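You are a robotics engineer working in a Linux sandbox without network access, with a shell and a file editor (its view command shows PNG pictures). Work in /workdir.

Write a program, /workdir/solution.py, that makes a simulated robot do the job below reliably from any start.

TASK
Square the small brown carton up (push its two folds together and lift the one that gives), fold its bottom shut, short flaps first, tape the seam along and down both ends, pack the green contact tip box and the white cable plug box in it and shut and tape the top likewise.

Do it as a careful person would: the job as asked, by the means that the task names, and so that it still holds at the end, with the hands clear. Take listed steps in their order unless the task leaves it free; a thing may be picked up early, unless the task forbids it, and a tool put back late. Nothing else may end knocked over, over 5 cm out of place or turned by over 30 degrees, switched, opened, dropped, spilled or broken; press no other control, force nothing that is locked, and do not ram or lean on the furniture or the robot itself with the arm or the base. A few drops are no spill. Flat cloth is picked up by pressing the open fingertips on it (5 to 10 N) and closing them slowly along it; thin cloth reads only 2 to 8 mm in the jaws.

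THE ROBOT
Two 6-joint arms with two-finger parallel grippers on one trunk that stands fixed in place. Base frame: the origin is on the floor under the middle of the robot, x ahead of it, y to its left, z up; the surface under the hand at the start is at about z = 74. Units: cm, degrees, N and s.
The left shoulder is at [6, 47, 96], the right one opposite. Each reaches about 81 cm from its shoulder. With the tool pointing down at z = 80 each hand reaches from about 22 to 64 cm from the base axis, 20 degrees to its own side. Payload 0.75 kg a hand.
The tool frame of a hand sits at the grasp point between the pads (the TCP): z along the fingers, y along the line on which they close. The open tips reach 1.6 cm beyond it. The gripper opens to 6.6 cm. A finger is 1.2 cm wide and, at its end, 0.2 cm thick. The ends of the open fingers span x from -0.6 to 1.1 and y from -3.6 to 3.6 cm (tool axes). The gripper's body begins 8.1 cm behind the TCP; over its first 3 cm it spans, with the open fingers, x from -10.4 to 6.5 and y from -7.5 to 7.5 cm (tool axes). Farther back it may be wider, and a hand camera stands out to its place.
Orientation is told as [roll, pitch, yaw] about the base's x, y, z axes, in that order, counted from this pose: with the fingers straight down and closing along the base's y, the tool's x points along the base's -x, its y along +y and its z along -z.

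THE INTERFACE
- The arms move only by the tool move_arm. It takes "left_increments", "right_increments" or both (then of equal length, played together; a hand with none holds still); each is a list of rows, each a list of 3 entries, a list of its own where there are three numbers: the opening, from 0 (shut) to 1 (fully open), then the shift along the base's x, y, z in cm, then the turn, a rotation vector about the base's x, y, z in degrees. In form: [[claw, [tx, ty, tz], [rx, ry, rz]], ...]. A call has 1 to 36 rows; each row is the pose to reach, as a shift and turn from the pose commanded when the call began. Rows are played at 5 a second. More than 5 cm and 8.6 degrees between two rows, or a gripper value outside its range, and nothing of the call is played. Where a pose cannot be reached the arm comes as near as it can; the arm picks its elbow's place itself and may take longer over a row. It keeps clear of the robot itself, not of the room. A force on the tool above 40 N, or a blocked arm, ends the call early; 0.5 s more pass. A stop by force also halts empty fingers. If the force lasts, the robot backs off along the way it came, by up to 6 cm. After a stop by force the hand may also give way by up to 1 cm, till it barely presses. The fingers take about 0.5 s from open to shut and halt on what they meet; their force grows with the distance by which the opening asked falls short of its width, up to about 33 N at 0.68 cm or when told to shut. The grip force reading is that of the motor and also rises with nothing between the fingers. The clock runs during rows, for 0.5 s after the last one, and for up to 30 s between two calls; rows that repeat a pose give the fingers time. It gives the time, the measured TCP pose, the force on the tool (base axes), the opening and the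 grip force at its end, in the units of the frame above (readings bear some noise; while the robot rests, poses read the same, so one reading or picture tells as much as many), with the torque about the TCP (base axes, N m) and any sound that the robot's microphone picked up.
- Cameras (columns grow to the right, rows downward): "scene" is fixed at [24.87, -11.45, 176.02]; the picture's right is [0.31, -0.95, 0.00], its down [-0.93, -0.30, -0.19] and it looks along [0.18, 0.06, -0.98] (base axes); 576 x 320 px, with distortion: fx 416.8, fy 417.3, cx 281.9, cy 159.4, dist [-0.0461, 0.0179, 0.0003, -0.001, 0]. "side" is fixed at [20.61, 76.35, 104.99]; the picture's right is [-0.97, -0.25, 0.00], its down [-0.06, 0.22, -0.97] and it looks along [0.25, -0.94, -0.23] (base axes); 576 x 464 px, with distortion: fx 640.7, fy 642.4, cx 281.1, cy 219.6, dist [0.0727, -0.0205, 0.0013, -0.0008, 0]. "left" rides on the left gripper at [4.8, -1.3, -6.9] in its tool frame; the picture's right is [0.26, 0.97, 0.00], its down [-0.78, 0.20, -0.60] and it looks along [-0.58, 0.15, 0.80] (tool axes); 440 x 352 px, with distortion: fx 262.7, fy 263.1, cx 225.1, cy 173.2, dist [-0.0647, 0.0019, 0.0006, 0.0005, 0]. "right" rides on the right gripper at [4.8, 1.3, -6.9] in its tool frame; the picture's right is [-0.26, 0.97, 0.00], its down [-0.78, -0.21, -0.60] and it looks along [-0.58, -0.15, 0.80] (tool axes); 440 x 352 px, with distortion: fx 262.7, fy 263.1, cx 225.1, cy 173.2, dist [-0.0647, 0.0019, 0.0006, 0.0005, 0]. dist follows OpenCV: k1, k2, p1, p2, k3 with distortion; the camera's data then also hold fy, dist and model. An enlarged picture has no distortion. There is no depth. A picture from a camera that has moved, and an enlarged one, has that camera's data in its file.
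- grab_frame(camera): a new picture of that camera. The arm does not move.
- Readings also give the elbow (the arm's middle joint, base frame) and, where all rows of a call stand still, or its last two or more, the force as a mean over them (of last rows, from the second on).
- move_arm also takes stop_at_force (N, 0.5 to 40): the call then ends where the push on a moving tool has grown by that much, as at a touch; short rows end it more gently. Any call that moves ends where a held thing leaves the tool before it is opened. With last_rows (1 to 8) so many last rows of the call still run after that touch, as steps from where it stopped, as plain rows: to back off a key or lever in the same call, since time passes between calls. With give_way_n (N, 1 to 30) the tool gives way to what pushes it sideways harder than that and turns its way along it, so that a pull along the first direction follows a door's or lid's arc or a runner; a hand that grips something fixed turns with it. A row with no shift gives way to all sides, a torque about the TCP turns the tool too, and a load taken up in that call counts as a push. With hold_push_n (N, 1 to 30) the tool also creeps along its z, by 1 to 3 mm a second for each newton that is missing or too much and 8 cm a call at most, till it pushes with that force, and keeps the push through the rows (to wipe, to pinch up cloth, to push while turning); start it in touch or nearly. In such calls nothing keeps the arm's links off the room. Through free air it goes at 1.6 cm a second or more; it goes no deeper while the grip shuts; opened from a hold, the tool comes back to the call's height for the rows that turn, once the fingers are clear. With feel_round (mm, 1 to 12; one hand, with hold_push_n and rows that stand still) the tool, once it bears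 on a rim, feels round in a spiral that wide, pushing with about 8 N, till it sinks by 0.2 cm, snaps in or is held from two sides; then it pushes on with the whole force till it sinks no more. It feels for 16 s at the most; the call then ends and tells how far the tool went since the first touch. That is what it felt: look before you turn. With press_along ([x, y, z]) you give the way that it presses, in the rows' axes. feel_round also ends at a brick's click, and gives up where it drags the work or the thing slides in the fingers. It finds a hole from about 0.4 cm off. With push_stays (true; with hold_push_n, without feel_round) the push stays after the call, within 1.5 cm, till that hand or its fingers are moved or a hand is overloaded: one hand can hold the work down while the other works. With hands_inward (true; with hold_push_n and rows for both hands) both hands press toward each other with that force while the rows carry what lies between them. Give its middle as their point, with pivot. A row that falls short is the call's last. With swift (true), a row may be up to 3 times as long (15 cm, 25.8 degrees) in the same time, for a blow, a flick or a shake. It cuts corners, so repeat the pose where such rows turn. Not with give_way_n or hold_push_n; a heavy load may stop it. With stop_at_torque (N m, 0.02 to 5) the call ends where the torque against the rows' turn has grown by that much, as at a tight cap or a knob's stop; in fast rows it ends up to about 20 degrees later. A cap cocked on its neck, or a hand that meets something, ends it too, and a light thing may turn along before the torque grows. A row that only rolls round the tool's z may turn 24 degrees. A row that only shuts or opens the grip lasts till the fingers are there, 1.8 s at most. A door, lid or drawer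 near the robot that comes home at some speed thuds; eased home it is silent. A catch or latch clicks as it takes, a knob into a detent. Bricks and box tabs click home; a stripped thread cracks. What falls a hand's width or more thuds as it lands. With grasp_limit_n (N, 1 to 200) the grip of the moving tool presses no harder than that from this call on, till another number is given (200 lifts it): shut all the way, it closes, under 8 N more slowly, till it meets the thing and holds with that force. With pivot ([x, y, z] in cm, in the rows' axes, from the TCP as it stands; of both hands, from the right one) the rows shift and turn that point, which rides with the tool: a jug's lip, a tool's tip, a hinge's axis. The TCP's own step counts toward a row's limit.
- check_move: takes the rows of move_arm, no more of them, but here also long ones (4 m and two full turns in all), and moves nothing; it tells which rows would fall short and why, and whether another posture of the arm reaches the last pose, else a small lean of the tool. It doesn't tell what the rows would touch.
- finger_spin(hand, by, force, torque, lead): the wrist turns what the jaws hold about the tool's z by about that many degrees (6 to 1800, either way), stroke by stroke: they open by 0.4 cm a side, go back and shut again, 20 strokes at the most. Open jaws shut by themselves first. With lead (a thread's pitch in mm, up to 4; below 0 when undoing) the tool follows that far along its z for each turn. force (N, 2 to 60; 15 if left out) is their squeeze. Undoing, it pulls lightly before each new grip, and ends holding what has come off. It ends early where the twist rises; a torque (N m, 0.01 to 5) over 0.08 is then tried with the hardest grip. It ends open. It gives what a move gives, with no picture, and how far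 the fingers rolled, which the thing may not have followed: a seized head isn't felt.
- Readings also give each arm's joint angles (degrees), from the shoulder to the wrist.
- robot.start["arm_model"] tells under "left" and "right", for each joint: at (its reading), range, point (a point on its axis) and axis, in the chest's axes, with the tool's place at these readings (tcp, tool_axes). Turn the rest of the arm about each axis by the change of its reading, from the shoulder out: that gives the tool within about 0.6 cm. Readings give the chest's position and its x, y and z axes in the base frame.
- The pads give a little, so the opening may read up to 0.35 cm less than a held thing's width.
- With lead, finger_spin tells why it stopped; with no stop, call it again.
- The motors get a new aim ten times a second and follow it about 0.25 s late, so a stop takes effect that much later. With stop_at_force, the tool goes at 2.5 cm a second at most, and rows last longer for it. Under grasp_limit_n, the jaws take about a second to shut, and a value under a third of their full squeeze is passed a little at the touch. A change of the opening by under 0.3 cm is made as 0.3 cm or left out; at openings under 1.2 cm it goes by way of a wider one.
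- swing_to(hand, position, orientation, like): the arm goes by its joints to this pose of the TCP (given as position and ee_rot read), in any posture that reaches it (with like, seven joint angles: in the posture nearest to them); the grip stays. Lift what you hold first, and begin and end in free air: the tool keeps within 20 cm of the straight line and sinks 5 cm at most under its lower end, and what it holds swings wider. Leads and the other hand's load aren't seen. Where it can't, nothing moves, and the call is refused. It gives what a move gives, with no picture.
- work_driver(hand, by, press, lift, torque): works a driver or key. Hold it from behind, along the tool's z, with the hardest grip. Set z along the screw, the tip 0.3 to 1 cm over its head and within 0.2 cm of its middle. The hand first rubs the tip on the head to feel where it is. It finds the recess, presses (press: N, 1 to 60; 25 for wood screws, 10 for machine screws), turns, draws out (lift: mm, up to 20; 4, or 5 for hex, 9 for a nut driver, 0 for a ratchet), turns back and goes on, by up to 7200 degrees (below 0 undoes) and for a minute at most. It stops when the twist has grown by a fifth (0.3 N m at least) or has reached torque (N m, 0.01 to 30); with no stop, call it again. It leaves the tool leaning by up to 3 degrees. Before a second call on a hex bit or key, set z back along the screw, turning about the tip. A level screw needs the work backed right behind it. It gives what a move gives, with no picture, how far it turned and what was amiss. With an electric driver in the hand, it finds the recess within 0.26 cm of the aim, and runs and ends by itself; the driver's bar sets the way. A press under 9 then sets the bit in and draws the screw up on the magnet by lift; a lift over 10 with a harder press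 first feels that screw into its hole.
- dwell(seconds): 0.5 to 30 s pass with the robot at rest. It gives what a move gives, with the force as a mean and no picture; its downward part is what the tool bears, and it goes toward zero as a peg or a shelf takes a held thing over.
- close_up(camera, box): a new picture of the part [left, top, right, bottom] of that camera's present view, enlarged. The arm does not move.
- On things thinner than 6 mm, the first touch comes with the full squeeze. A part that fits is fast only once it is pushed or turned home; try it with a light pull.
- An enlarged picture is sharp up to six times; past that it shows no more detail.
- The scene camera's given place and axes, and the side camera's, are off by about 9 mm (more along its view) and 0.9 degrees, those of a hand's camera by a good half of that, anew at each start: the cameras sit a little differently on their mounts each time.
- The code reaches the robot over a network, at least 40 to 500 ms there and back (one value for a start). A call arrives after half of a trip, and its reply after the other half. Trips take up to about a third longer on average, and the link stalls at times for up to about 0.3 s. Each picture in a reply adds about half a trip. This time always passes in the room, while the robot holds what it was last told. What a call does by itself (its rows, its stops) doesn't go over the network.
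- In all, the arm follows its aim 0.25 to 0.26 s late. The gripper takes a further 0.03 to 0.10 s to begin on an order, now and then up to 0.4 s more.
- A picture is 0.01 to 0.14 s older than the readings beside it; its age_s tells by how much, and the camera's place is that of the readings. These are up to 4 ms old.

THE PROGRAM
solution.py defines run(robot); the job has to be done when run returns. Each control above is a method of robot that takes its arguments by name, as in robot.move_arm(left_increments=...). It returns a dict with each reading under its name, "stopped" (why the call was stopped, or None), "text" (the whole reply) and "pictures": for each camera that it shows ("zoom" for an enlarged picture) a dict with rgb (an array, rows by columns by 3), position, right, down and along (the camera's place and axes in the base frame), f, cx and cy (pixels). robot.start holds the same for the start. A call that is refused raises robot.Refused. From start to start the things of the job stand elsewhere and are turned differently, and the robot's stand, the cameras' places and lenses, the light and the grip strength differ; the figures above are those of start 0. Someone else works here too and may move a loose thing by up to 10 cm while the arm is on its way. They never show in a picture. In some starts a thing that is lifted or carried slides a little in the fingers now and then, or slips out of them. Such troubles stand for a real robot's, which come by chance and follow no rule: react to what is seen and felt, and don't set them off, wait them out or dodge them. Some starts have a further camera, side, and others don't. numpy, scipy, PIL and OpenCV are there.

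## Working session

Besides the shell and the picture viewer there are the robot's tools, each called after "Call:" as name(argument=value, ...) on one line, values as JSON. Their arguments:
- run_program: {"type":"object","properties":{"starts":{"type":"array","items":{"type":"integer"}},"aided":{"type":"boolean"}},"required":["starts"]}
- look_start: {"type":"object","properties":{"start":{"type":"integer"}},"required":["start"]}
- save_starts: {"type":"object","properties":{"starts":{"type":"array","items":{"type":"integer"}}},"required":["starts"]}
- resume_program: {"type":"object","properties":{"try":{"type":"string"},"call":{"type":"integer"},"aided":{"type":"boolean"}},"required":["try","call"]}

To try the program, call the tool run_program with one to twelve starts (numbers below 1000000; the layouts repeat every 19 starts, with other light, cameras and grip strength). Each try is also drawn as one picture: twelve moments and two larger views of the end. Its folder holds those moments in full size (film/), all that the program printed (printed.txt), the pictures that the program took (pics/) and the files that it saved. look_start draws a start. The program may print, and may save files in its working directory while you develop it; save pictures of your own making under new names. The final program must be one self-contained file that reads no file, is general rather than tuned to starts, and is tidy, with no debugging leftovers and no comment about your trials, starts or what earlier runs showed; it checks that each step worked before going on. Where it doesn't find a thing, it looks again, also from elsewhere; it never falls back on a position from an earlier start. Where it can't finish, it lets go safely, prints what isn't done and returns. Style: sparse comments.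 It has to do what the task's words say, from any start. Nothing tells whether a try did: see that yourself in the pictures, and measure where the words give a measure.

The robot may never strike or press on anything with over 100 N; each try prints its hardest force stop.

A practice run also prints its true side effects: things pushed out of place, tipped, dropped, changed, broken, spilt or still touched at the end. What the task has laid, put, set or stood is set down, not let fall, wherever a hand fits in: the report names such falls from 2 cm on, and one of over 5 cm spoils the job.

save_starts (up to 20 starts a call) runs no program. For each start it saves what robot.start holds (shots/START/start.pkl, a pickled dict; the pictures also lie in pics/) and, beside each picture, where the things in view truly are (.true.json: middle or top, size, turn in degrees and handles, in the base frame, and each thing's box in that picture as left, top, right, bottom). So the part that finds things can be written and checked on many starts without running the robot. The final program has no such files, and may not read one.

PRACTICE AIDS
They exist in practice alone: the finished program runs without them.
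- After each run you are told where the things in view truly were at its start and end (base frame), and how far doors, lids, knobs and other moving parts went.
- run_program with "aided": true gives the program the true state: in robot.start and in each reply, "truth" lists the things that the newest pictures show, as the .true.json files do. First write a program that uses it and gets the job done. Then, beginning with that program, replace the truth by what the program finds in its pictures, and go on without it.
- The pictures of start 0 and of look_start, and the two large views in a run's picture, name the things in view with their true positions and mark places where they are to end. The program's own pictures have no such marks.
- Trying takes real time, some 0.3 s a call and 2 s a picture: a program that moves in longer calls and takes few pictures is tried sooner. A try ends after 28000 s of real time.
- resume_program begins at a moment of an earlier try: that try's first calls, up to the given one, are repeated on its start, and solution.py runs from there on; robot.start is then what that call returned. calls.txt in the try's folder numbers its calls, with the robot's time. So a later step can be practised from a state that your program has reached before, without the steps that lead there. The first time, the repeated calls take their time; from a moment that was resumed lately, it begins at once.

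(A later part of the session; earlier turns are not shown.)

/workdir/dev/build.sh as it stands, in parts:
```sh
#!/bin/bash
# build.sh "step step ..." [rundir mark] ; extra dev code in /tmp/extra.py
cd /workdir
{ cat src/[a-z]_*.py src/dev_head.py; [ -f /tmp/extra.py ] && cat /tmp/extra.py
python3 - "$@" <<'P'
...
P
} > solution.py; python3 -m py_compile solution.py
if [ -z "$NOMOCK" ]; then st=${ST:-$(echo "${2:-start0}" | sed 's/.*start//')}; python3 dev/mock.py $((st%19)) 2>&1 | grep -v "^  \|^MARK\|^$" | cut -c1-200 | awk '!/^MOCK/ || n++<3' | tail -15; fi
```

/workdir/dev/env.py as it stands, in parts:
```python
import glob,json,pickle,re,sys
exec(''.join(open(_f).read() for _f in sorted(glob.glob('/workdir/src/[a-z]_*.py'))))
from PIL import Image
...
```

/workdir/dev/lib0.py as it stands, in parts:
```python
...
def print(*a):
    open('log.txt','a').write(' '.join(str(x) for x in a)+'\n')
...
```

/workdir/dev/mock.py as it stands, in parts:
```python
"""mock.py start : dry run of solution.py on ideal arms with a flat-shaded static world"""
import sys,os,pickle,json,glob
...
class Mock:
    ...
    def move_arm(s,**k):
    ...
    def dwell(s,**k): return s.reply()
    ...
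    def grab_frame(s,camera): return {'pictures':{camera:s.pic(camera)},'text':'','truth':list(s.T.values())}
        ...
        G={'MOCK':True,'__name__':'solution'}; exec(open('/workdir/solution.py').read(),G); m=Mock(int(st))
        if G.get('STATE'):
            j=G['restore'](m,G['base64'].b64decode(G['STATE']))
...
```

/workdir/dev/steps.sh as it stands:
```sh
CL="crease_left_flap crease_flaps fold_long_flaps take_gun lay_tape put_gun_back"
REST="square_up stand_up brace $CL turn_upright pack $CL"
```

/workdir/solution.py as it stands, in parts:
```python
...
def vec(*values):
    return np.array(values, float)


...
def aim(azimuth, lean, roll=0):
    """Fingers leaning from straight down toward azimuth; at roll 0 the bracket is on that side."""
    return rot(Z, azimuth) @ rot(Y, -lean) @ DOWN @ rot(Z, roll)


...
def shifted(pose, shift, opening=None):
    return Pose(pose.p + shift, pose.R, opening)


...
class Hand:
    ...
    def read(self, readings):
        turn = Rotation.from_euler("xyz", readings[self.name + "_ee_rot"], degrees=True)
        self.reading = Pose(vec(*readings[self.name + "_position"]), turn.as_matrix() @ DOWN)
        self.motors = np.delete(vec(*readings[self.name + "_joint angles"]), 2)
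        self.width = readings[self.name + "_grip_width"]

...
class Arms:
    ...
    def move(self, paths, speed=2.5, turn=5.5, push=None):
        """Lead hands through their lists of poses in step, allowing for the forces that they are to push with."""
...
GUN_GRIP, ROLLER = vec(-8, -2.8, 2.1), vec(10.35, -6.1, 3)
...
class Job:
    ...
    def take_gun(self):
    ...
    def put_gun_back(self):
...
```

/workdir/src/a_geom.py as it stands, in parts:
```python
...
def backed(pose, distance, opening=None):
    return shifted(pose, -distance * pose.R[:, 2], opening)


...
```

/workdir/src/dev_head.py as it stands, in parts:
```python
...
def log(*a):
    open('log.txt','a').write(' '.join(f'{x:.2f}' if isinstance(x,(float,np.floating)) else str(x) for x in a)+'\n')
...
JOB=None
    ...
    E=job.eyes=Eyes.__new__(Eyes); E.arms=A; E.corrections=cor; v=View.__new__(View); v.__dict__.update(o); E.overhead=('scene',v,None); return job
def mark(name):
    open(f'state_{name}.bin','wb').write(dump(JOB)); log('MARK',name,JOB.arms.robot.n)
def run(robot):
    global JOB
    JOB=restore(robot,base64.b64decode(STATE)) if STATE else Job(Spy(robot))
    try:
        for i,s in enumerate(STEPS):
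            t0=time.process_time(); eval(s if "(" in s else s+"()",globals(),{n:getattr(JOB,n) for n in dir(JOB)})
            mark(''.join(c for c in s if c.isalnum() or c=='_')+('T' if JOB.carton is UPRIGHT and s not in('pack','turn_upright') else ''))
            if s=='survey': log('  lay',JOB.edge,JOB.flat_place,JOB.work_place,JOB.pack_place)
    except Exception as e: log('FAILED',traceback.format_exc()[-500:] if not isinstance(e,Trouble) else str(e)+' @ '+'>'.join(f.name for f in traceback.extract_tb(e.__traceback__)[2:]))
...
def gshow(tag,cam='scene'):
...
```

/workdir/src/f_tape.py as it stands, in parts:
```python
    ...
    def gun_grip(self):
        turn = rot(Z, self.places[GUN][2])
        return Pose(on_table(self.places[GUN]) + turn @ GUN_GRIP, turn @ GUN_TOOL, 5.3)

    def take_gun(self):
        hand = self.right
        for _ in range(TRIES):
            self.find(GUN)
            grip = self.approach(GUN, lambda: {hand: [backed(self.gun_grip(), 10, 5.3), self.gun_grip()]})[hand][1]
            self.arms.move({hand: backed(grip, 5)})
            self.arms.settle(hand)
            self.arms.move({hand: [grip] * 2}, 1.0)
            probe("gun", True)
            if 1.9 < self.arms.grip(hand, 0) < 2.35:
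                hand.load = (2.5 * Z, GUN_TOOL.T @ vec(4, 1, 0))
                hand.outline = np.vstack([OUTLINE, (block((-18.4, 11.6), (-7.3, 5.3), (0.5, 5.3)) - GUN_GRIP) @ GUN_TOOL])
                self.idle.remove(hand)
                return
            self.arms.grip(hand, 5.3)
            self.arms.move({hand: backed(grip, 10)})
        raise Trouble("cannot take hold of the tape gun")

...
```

```bash
cd /workdir; ls runs/090_start1/pics/*.png | tail -22 | xargs -n1 basename | tr '\n' ' '; echo; ls runs/090_start11/pics/*.png | tail -14 | xargs -n1 basename | tr '\n' ' '; cat dev/mont.py; grep -h "roller" runs/088*/log.txt runs/087*/log.txt | sed -n '1,2p;12p;40p' | cut -c1-170; sed -n '/MARK survey/,/MARK clear/p' runs/090_start3/log.txt | cut -c1-150
```

```text
254_scene.png 259_left.png 260_zoom.png 262_left.png 263_zoom.png 269_scene.png 271_scene.png 274_zoom.png 276_zoom.png 278_zoom.png 281_scene.png 285_left.png 286_right.png 287_zoom.png 289_scene.png 291_scene.png 293_scene.png 295_scene.png 296_zoom.png 299_right.png 304_scene.png 306_zoom.png 
339_scene.png 341_scene.png 343_scene.png 345_scene.png 346_zoom.png 349_right.png 352_scene.png 354_zoom.png 358_scene.png 362_scene.png 364_scene.png 366_scene.png 368_scene.png 370_scene.png import sys
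from PIL import Image, ImageDraw
def mont(files,out,cols=3,scale=1.0):
    ims=[Image.open(f).convert('RGB') for f in files]
    ims=[i.resize((int(i.width*scale),int(i.height*scale)),Image.LANCZOS) for i in ims]
    w=max(i.width for i in ims);h=max(i.height for i in ims)
    rows=(len(ims)+cols-1)//cols
    W=Image.new('RGB',(w*cols,h*rows))
    d=ImageDraw.Draw(W)
    for k,i in enumerate(ims):
        W.paste(i,((k%cols)*w,(k//cols)*h))
        d.text(((k%cols)*w+3,(k//cols)*h+3),files[k].split('/')[-1],fill=(255,255,0))
    W.save(out)
if __name__=='__main__':
    mont(sys.argv[4:],sys.argv[1],int(sys.argv[2]),float(sys.argv[3]))
   507 (15.5, -5.2, 8) roller [15.1  0.5 -5.8] dev [-1.  4. -0.] e [ 0.1  0.  -0.5] w 2.17 c [ 40.  -15.4 135. ]
   510 ((13.5, -5.2, 8), 0) roller [13.5  0.3 -5.4] dev [-1.  4.  0.] e [-0.3  0.1 -0.1] w 2.20 c [ 40.  -15.4 135. ]
   530 ((7.4, 1.6, 17), 0) roller [7.5 0.2 1.4] dev [-2.  4.  0.] e [-0.2 -0.1 -0. ] w 2.17 c [ 39.9 -15.4 135. ]
   532 (0, 1.7, 18) roller [-0.5  0.4  1.4] dev [-1.  2.  0.] e [-0.3  0.5 -0.2] w 2.17 c [ 39.9 -15.4 135. ]
MARK survey 44
  lay 36.67 [ 48.67  -8.4  -90.  ] [ 47.67 -15.   -68.  ] [ 47.67   3.83 -80.  ]
  see 46 green 1 [ 48.8  15.8 -72.9] [0.2 0.1 0.1]
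  see 55 green 1 None near [ 49.  16. -73.] 
  see 56 green 2 None near [ 49.  16. -73.] 
  see 59 green 2 [ 55.6  17.8 -73.3] [ 0.2  0.1 -0.3]
  see 61 green 1 [ 55.6  17.9 -73.3] [ 0.2  0.2 -0.3]
  see 63 green 1 [ 55.6  17.8 -73.3] [ 0.2  0.1 -0.3]
  see 65 green 1 [ 55.6  17.8 -73.4] [ 0.2  0.1 -0.4]
   71 lifted 4.95 l[ 0.07  0.48 -0.57] r[ 0.2  -0.02  0.06] 
  see 76 green 1 None near [ 61.  21. -73.] 
  see 77 green 2 None near [ 61.  21. -73.] 
  see 80 green 2 [ 60.9  20.3 -73.5] [0.3 0.1 0.5]
  see 82 white 1 [ 63.3   6.3 -91.8] [0.2 0.1 0.2]
   85 drag l[ 0.05 -0.04  0.  ] r[ 0.2  -0.02  0.06] 
  see 87 white 1 [ 58.8   9.7 -90.7] [0.2 0.1 0.3]
  see 89 white 1 [ 58.8   9.6 -90.6] [ 0.2 -0.   0.4]
   92 drag l[ 0.03 -0.17  0.02] r[ 0.2  -0.02  0.06] 
  see 94 white 1 [  53.1   12.5 -102.3] [ 0.3  0.1 -0.3]
  see 96 white 1 [  53.4   14.2 -102.1] [ 0.6  1.8 -0.1]
  see 98 white 1 None near [  53.   14. -102.] 
  see 99 white 2 None near [  53.   14. -102.] 
  see 102 white 2 [53.1 12.4 78. ] [0.3 0.  0. ]
  see 104 white 1 [53.1 12.7 78. ] [ 0.3  0.3 -0. ]
   109 lifted 5.46 l[-0.03 -0.02 -0.47] r[ 0.2  -0.02  0.06] 
  see 114 white 1 [ 39.8  24.9 -82.4] [0.1 0.2 0.6]
MARK clear_boxes 115
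```

```bash
cd /workdir; cd runs/090_start1/pics; python3 /workdir/dev/mont.py /workdir/m1.png 3 0.75 269_scene.png 271_scene.png 281_scene.png 285_left.png 286_right.png 287_zoom.png 289_scene.png 291_scene.png 293_scene.png ../../090_start11/pics/358_scene.png ../../090_start11/pics/349_right.png ../../090_start11/pics/352_scene.png
```

```text
(no output)
```

View /workdir/m1.png

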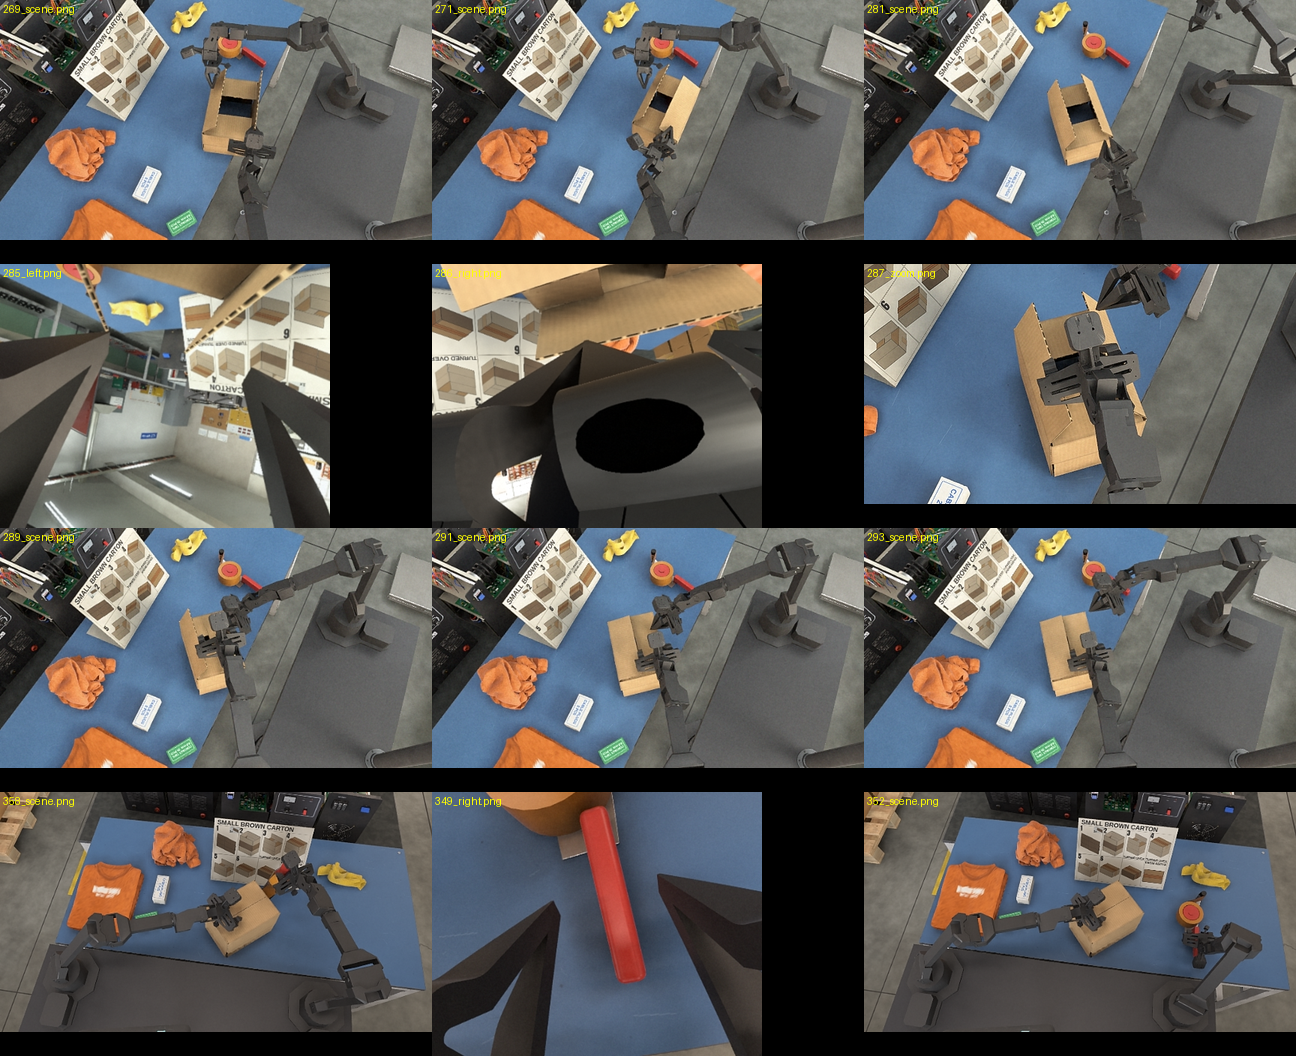

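```bash
cd /workdir; cat > dev/b.py <<'E'
#!/usr/bin/env python3
"""b.py 'steps' | 'steps@run:mark' ...  ('...' in steps = the rest of the job); -m also dry-runs"""
import sys,base64,glob,os,subprocess
os.chdir('/workdir')
CL="crease_left_flap crease_flaps fold_long_flaps take_gun lay_tape put_gun_back".split()
exec(open('dev/order.py').read())
args=[a for a in sys.argv[1:] if a!='-m']
head=''.join(open(f).read() for f in sorted(glob.glob('src/[a-z]_*.py'))+['src/dev_head.py']+glob.glob('/tmp/extra.py'))
def expand(steps,mark):
    o=[]; i=NAMES.index(mark)+1 if mark else 0
    for s in steps.split():
        if s=='...': o+=ALL[i:]
        elif s.startswith('..'): j=NAMES.index(s[2:])+1; o+=ALL[i:j]; i=j
        else: o.append(s)
    return o
plans=[]
for a in args:
    steps,_,at=a.partition('@'); state=None; st=0; mark=None
    if at:
        run,mark=at.split(':'); d=glob.glob('runs/'+run.replace('/','_start'))[0]; state=base64.b64encode(open(f'{d}/state_{mark}.bin','rb').read())
        print('resume',d[5:],[l for l in open(d+'/log.txt') if l.startswith('MARK '+mark+' ')][-1].split()[2]); st=int(d.split('start')[1])
    plans.append((expand(steps,mark if mark in NAMES else None),state,st))
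if '-m' in sys.argv:
    for p in plans:
        open('solution.py','w').write(head+f'PLANS = {[p[:2]]}\n')
        out=subprocess.run(['python3','dev/mock.py',str(p[2]%19)],capture_output=True,text=True); L=[l[:220] for l in (out.stdout+out.stderr).splitlines() if l and not l.startswith(('  ','MARK'))]
        print('\n'.join(L[:3]+L[3:][-6:]))
open('solution.py','w').write(head+f'PLANS = {[p[:2] for p in plans]}\n'); subprocess.run(['python3','-m','py_compile','solution.py'])
E
chmod +x dev/b.py; cat > dev/order.py <<'E'
CL="crease_left_flap crease_flaps fold_long_flaps take_gun lay_tape put_gun_back".split()
ALL="survey clear_boxes square_up stand_up brace".split()+CL+["turn_upright","pack"]+CL
NAMES=ALL[:-len(CL)]+[c+'T' for c in CL]
E
python3 - <<'E'
p='src/dev_head.py'; s=open(p).read()
s=s.replace("""def mark(name):
""","""def mark(name):
    JOB.arms.robot.dwell(seconds=0.5)
""")
s=s.replace("""def run(robot):
    global JOB
""","""def pick(robot):
    S=robot.start
    if 'arm_model' in S and S.get('clock',0)==0: return next((p for p in PLANS if not p[1]),PLANS[0])
    def far(p):
        hs,_,o,*_=pickle.loads(zlib.decompress(base64.b64decode(p[1])))
        if 'left_joint angles' in S: return sum(np.abs(np.delete(S[h['name']+'_joint angles'],2)-h['motors']).sum() for h in hs)
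        c=vec(*next(iter(S['pictures'].values()))['position']); return min(np.linalg.norm(c-o['position']),*(np.linalg.norm(c-h['reading'][0]) for h in hs))
    return min((p for p in PLANS if p[1]),key=far)
def run(robot):
    global JOB,STATE
    STEPS,STATE=pick(robot)
""")
open(p,'w').write(s)
p='dev/mock.py'; s=open(p).read()
s=s.replace("if G.get('STATE'):","G['STATE']=G['PLANS'][0][1]\n        if G.get('STATE'):")
open(p,'w').write(s)
E
cat > /tmp/extra.py <<'E'
def guntest():
    J=JOB; h=J.right; A=J.arms; r=A.robot
    for lean,limit,dz in ((38,200,0),(38,8,0),(44,8,0),(44,8,-0.4)):
        global GUN_TOOL,GUN_GRIP
        GUN_TOOL=aim(0,lean,180); GUN_GRIP=vec(-8,-2.8,2.1+dz)
        J.take_gun(); g=h.goal; gshow(f'lean {lean} gripped')
        A.move({h:shifted(g,7*Z)},1.5); gshow('lifted')
        r.move_arm(right_increments=[[0,[0,0,0],[0,0,0]]]*6,grasp_limit_n=limit); gshow('limit')
        r.move_arm(right_increments=[[0,[0,0,0],[0,0,0]]]*4,grasp_limit_n=200); gshow('tight'); r.grab_frame(camera='right')
        J.put_gun_back()
E
dev/b.py -m "guntest@090/11:fold_long_flaps"
```

```text
resume 090_start11 309
FAILED the right hand cannot reach [ 34. -56.  83.] @ guntest>take_gun>approach>_travel2>travel
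== 11 rows 387
```

```bash
cd /workdir; python3 - <<'E'
p='src/f_tape.py'; s=open(p).read()
s=s.replace("lambda: {hand: [backed(self.gun_grip(), 10, 5.3), self.gun_grip()]})","lambda: {hand: [shifted(self.gun_grip(), vec(-2, 0, 9), 5.3), self.gun_grip()]})")
s=s.replace("self.arms.move({hand: backed(grip, 5)})","self.arms.move({hand: shifted(grip, 4.5 * Z)})")
s=s.replace("self.arms.move({hand: backed(grip, 10)})","self.arms.move({hand: shifted(grip, 7 * Z)})")
open(p,'w').write(s)
E
dev/b.py -m "guntest@090/11:fold_long_flaps"
```

```text
resume 090_start11 309
== 11 rows 707
```

Call:
resume_program(try="090_start11", call=309, aided=true)

```text
start 11: the program ran to its end; ended at 684 s after 117 calls; force stops 0; side effects: sp carton back bottom is still touched; sp carton front bottom is still touched; picture: runs/091_start11/film.png
truly, at the start (base frame, cm): small brown carton middle [36.2, -7.4, 74.2], turned -84.0 degrees; green contact tip box middle [37.4, 21.5, 75.7], turned 102.0 degrees; small brown carton inside top [31.7, -7.8, 82.8], turned -84.0 degrees; white cable plug box middle [49.2, 14.2, 76.2], turned -141.0 degrees; small brown carton back wall middle [37.9, -24.3, 75.2], turned to 178.0 degrees (shut 90.0, open 0.0); small brown carton back top flap middle [47.2, -23.4, 75.2], turned to 0.0 degrees (shut 90.0, open 0.0); small brown carton right wall middle [38.2, -27.8, 74.5], turned to 2.0 degrees (shut 90.0, open 0.0); small brown carton left wall middle [35.8, -3.9, 74.9], turned to 2.0 degrees (shut 90.0, open 0.0); small brown carton back bottom flap middle [28.5, -25.2, 75.2], turned to 0.0 degrees (shut 90.0, open 0.0); small brown carton front top flap middle [45.5, -6.5, 74.2], turned to 0.0 degrees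 (shut 90.0, open 0.0); small brown carton right top flap middle [47.2, -26.9, 74.5], turned to -0.0 degrees (shut 90.0, open 0.0); small brown carton left top flap middle [44.8, -3.0, 74.9], turned to 0.0 degrees (shut 90.0, open 0.0); small brown carton front bottom flap middle [26.8, -8.3, 74.2], turned to 0.0 degrees (shut 90.0, open 0.0); small brown carton right bottom flap middle [29.3, -28.7, 74.5], turned to -0.0 degrees (shut 90.0, open 0.0); small brown carton left bottom flap middle [26.9, -4.8, 74.9], turned to 0.0 degrees (shut 90.0, open 0.0); carton leaflet middle [71.0, -21.0, 87.3], turned -90.0 degrees
truly, at the end (base frame, cm): small brown carton middle [31.5, -21.3, 87.6], turned -50.0 degrees; green contact tip box middle [36.4, 24.9, 75.7], turned 112.0 degrees; small brown carton inside top [38.2, -15.8, 92.1], turned -50.0 degrees; white cable plug box middle [52.1, 21.7, 76.2], turned -180.0 degrees; small brown carton back bottom flap middle [41.6, -13.1, 92.7], turned to 90.3 degrees (shut 90.0, open 0.0); small brown carton left bottom flap middle [33.2, -9.7, 92.3], turned to 90.0 degrees (shut 90.0, open 0.0); small brown carton front bottom flap middle [34.8, -18.6, 92.7], turned to 90.3 degrees (shut 90.0, open 0.0); small brown carton right bottom flap middle [43.2, -21.9, 92.3], turned to 90.0 degrees (shut 90.0, open 0.0); small brown carton left wall middle [30.5, -6.4, 87.6], turned to 89.6 degrees (shut 90.0, open 0.0); small brown carton right wall middle [46.0, -25.2, 87.6], turned to 89.6 degrees (shut 90.0, open 0.0); small brown carton left top flap middle [30.5, -6.4, 78.6], turned to -0.0 degrees (shut 90.0, open 0.0); small brown carton front top flap middle [31.6, -21.2, 78.3], turned to 2.7 degrees (shut 90.0, open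 0.0); small brown carton right top flap middle [46.0, -25.2, 78.6], turned to 0.0 degrees (shut 90.0, open 0.0); carton leaflet middle [71.0, -21.0, 87.3], turned -90.0 degrees; red tape gun middle [46.8, -56.0, 76.9], turned -1.0 degrees
truly, parts that move: small brown carton back wall turns from 90 (shut) to 0 (open) degrees: 178 at the start, 45 to 178 on the way, 90.3 at the end; small brown carton back top flap turns from 90 (shut) to 0 (open) degrees: 0 at the start, -1.7 to 8.6 on the way, -1.7 at the end; small brown carton right wall turns from 90 (shut) to 0 (open) degrees: 2 at the start, 2 to 135 on the way, 89.6 at the end; small brown carton left wall turns from 90 (shut) to 0 (open) degrees: 2 at the start, 2 to 135 on the way, 89.6 at the end; small brown carton back bottom flap turns from 90 (shut) to 0 (open) degrees: 0 at the start, -2.4 to 90.3 on the way, 90.3 at the end; small brown carton front top flap turns from 90 (shut) to 0 (open) degrees: 0 at the start, -7.5 to 2.7 on the way, 2.7 at the end; small brown carton right top flap turns from 90 (shut) to 0 (open) degrees: -0 at the start, -0 to -0 on the way, 0 at the end; small brown carton left top flap turns from 90 (shut) to 0 (open) degrees: 0 at the start, 0 to 0 on the way, -0 at the end
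```

```bash
cd /workdir; grep "roller\|FAILED\|>>" runs/091*/log.txt | sed 's/roller.*dev/dev/' | cut -c1-100; python3 dev/mont.py m1.png 4 0.7 runs/091*/pics/*right.png
```

```text
   320 lean 38 gripped dev [0. 1. 0.] e [ 0.2  0.1 -0.1] w 2.18 c [ 38.4 -15.8 -51. ]
   322 lifted dev [-0. 11.  1.] e [ 0.  -0.  -0.2] w 2.18 c [ 38.4 -15.8 -51. ]
   324 limit dev [-1. 11.  1.] e [ 0.  -0.  -0.2] w 2.18 c [ 38.4 -15.8 -51. ]
   326 tight dev [-0. 11.  1.] e [ 0.  -0.  -0.2] w 2.18 c [ 38.4 -15.8 -51. ]
   350 lean 38 gripped dev [0. 0. 2.] e [-0.  -0.6 -0.1] w 2.18 c [ 38.4 -15.8 -51. ]
   352 lifted dev [-0. 11.  1.] e [-0.1 -0.6 -0.2] w 2.18 c [ 38.3 -15.8 -51. ]
   354 limit dev [-1. 11.  1.] e [-0.1 -0.6 -0.2] w 2.18 c [ 38.3 -15.8 -51. ]
   356 tight dev [-1. 11.  1.] e [-0.1 -0.6 -0.2] w 2.18 c [ 38.3 -15.8 -51. ]
   380 lean 44 gripped dev [0. 1. 4.] e [ 0.2 -0.3  0.1] w 2.18 c [ 38.3 -15.9 -51. ]
   382 lifted dev [-1.  8.  1.] e [-0.3 -0.1 -0.2] w 2.18 c [ 38.3 -15.9 -51. ]
   384 limit dev [-1.  8.  1.] e [-0.3 -0.1 -0.2] w 2.18 c [ 38.3 -15.9 -51. ]
   386 tight dev [-0.  8. -0.] e [-0.3 -0.1 -0.2] w 2.18 c [ 38.3 -15.9 -51. ]
   410 lean 44 gripped dev [0. 1. 2.] e [ 0.5 -0.3  0.3] w 2.18 c [ 38.2 -15.8 -50. ]
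   412 lifted dev [0. 4. 1.] e [-0.  -0.2  0.2] w 2.18 c [ 38.2 -15.8 -50. ]
   414 limit dev [-0.  8.  1.] e [-0.  -0.2  0.2] w 2.18 c [ 38.2 -15.8 -50. ]
   416 tight dev [-0.  8.  1.] e [-0.  -0.2  0.2] w 2.18 c [ 38.2 -15.8 -50. ]
```

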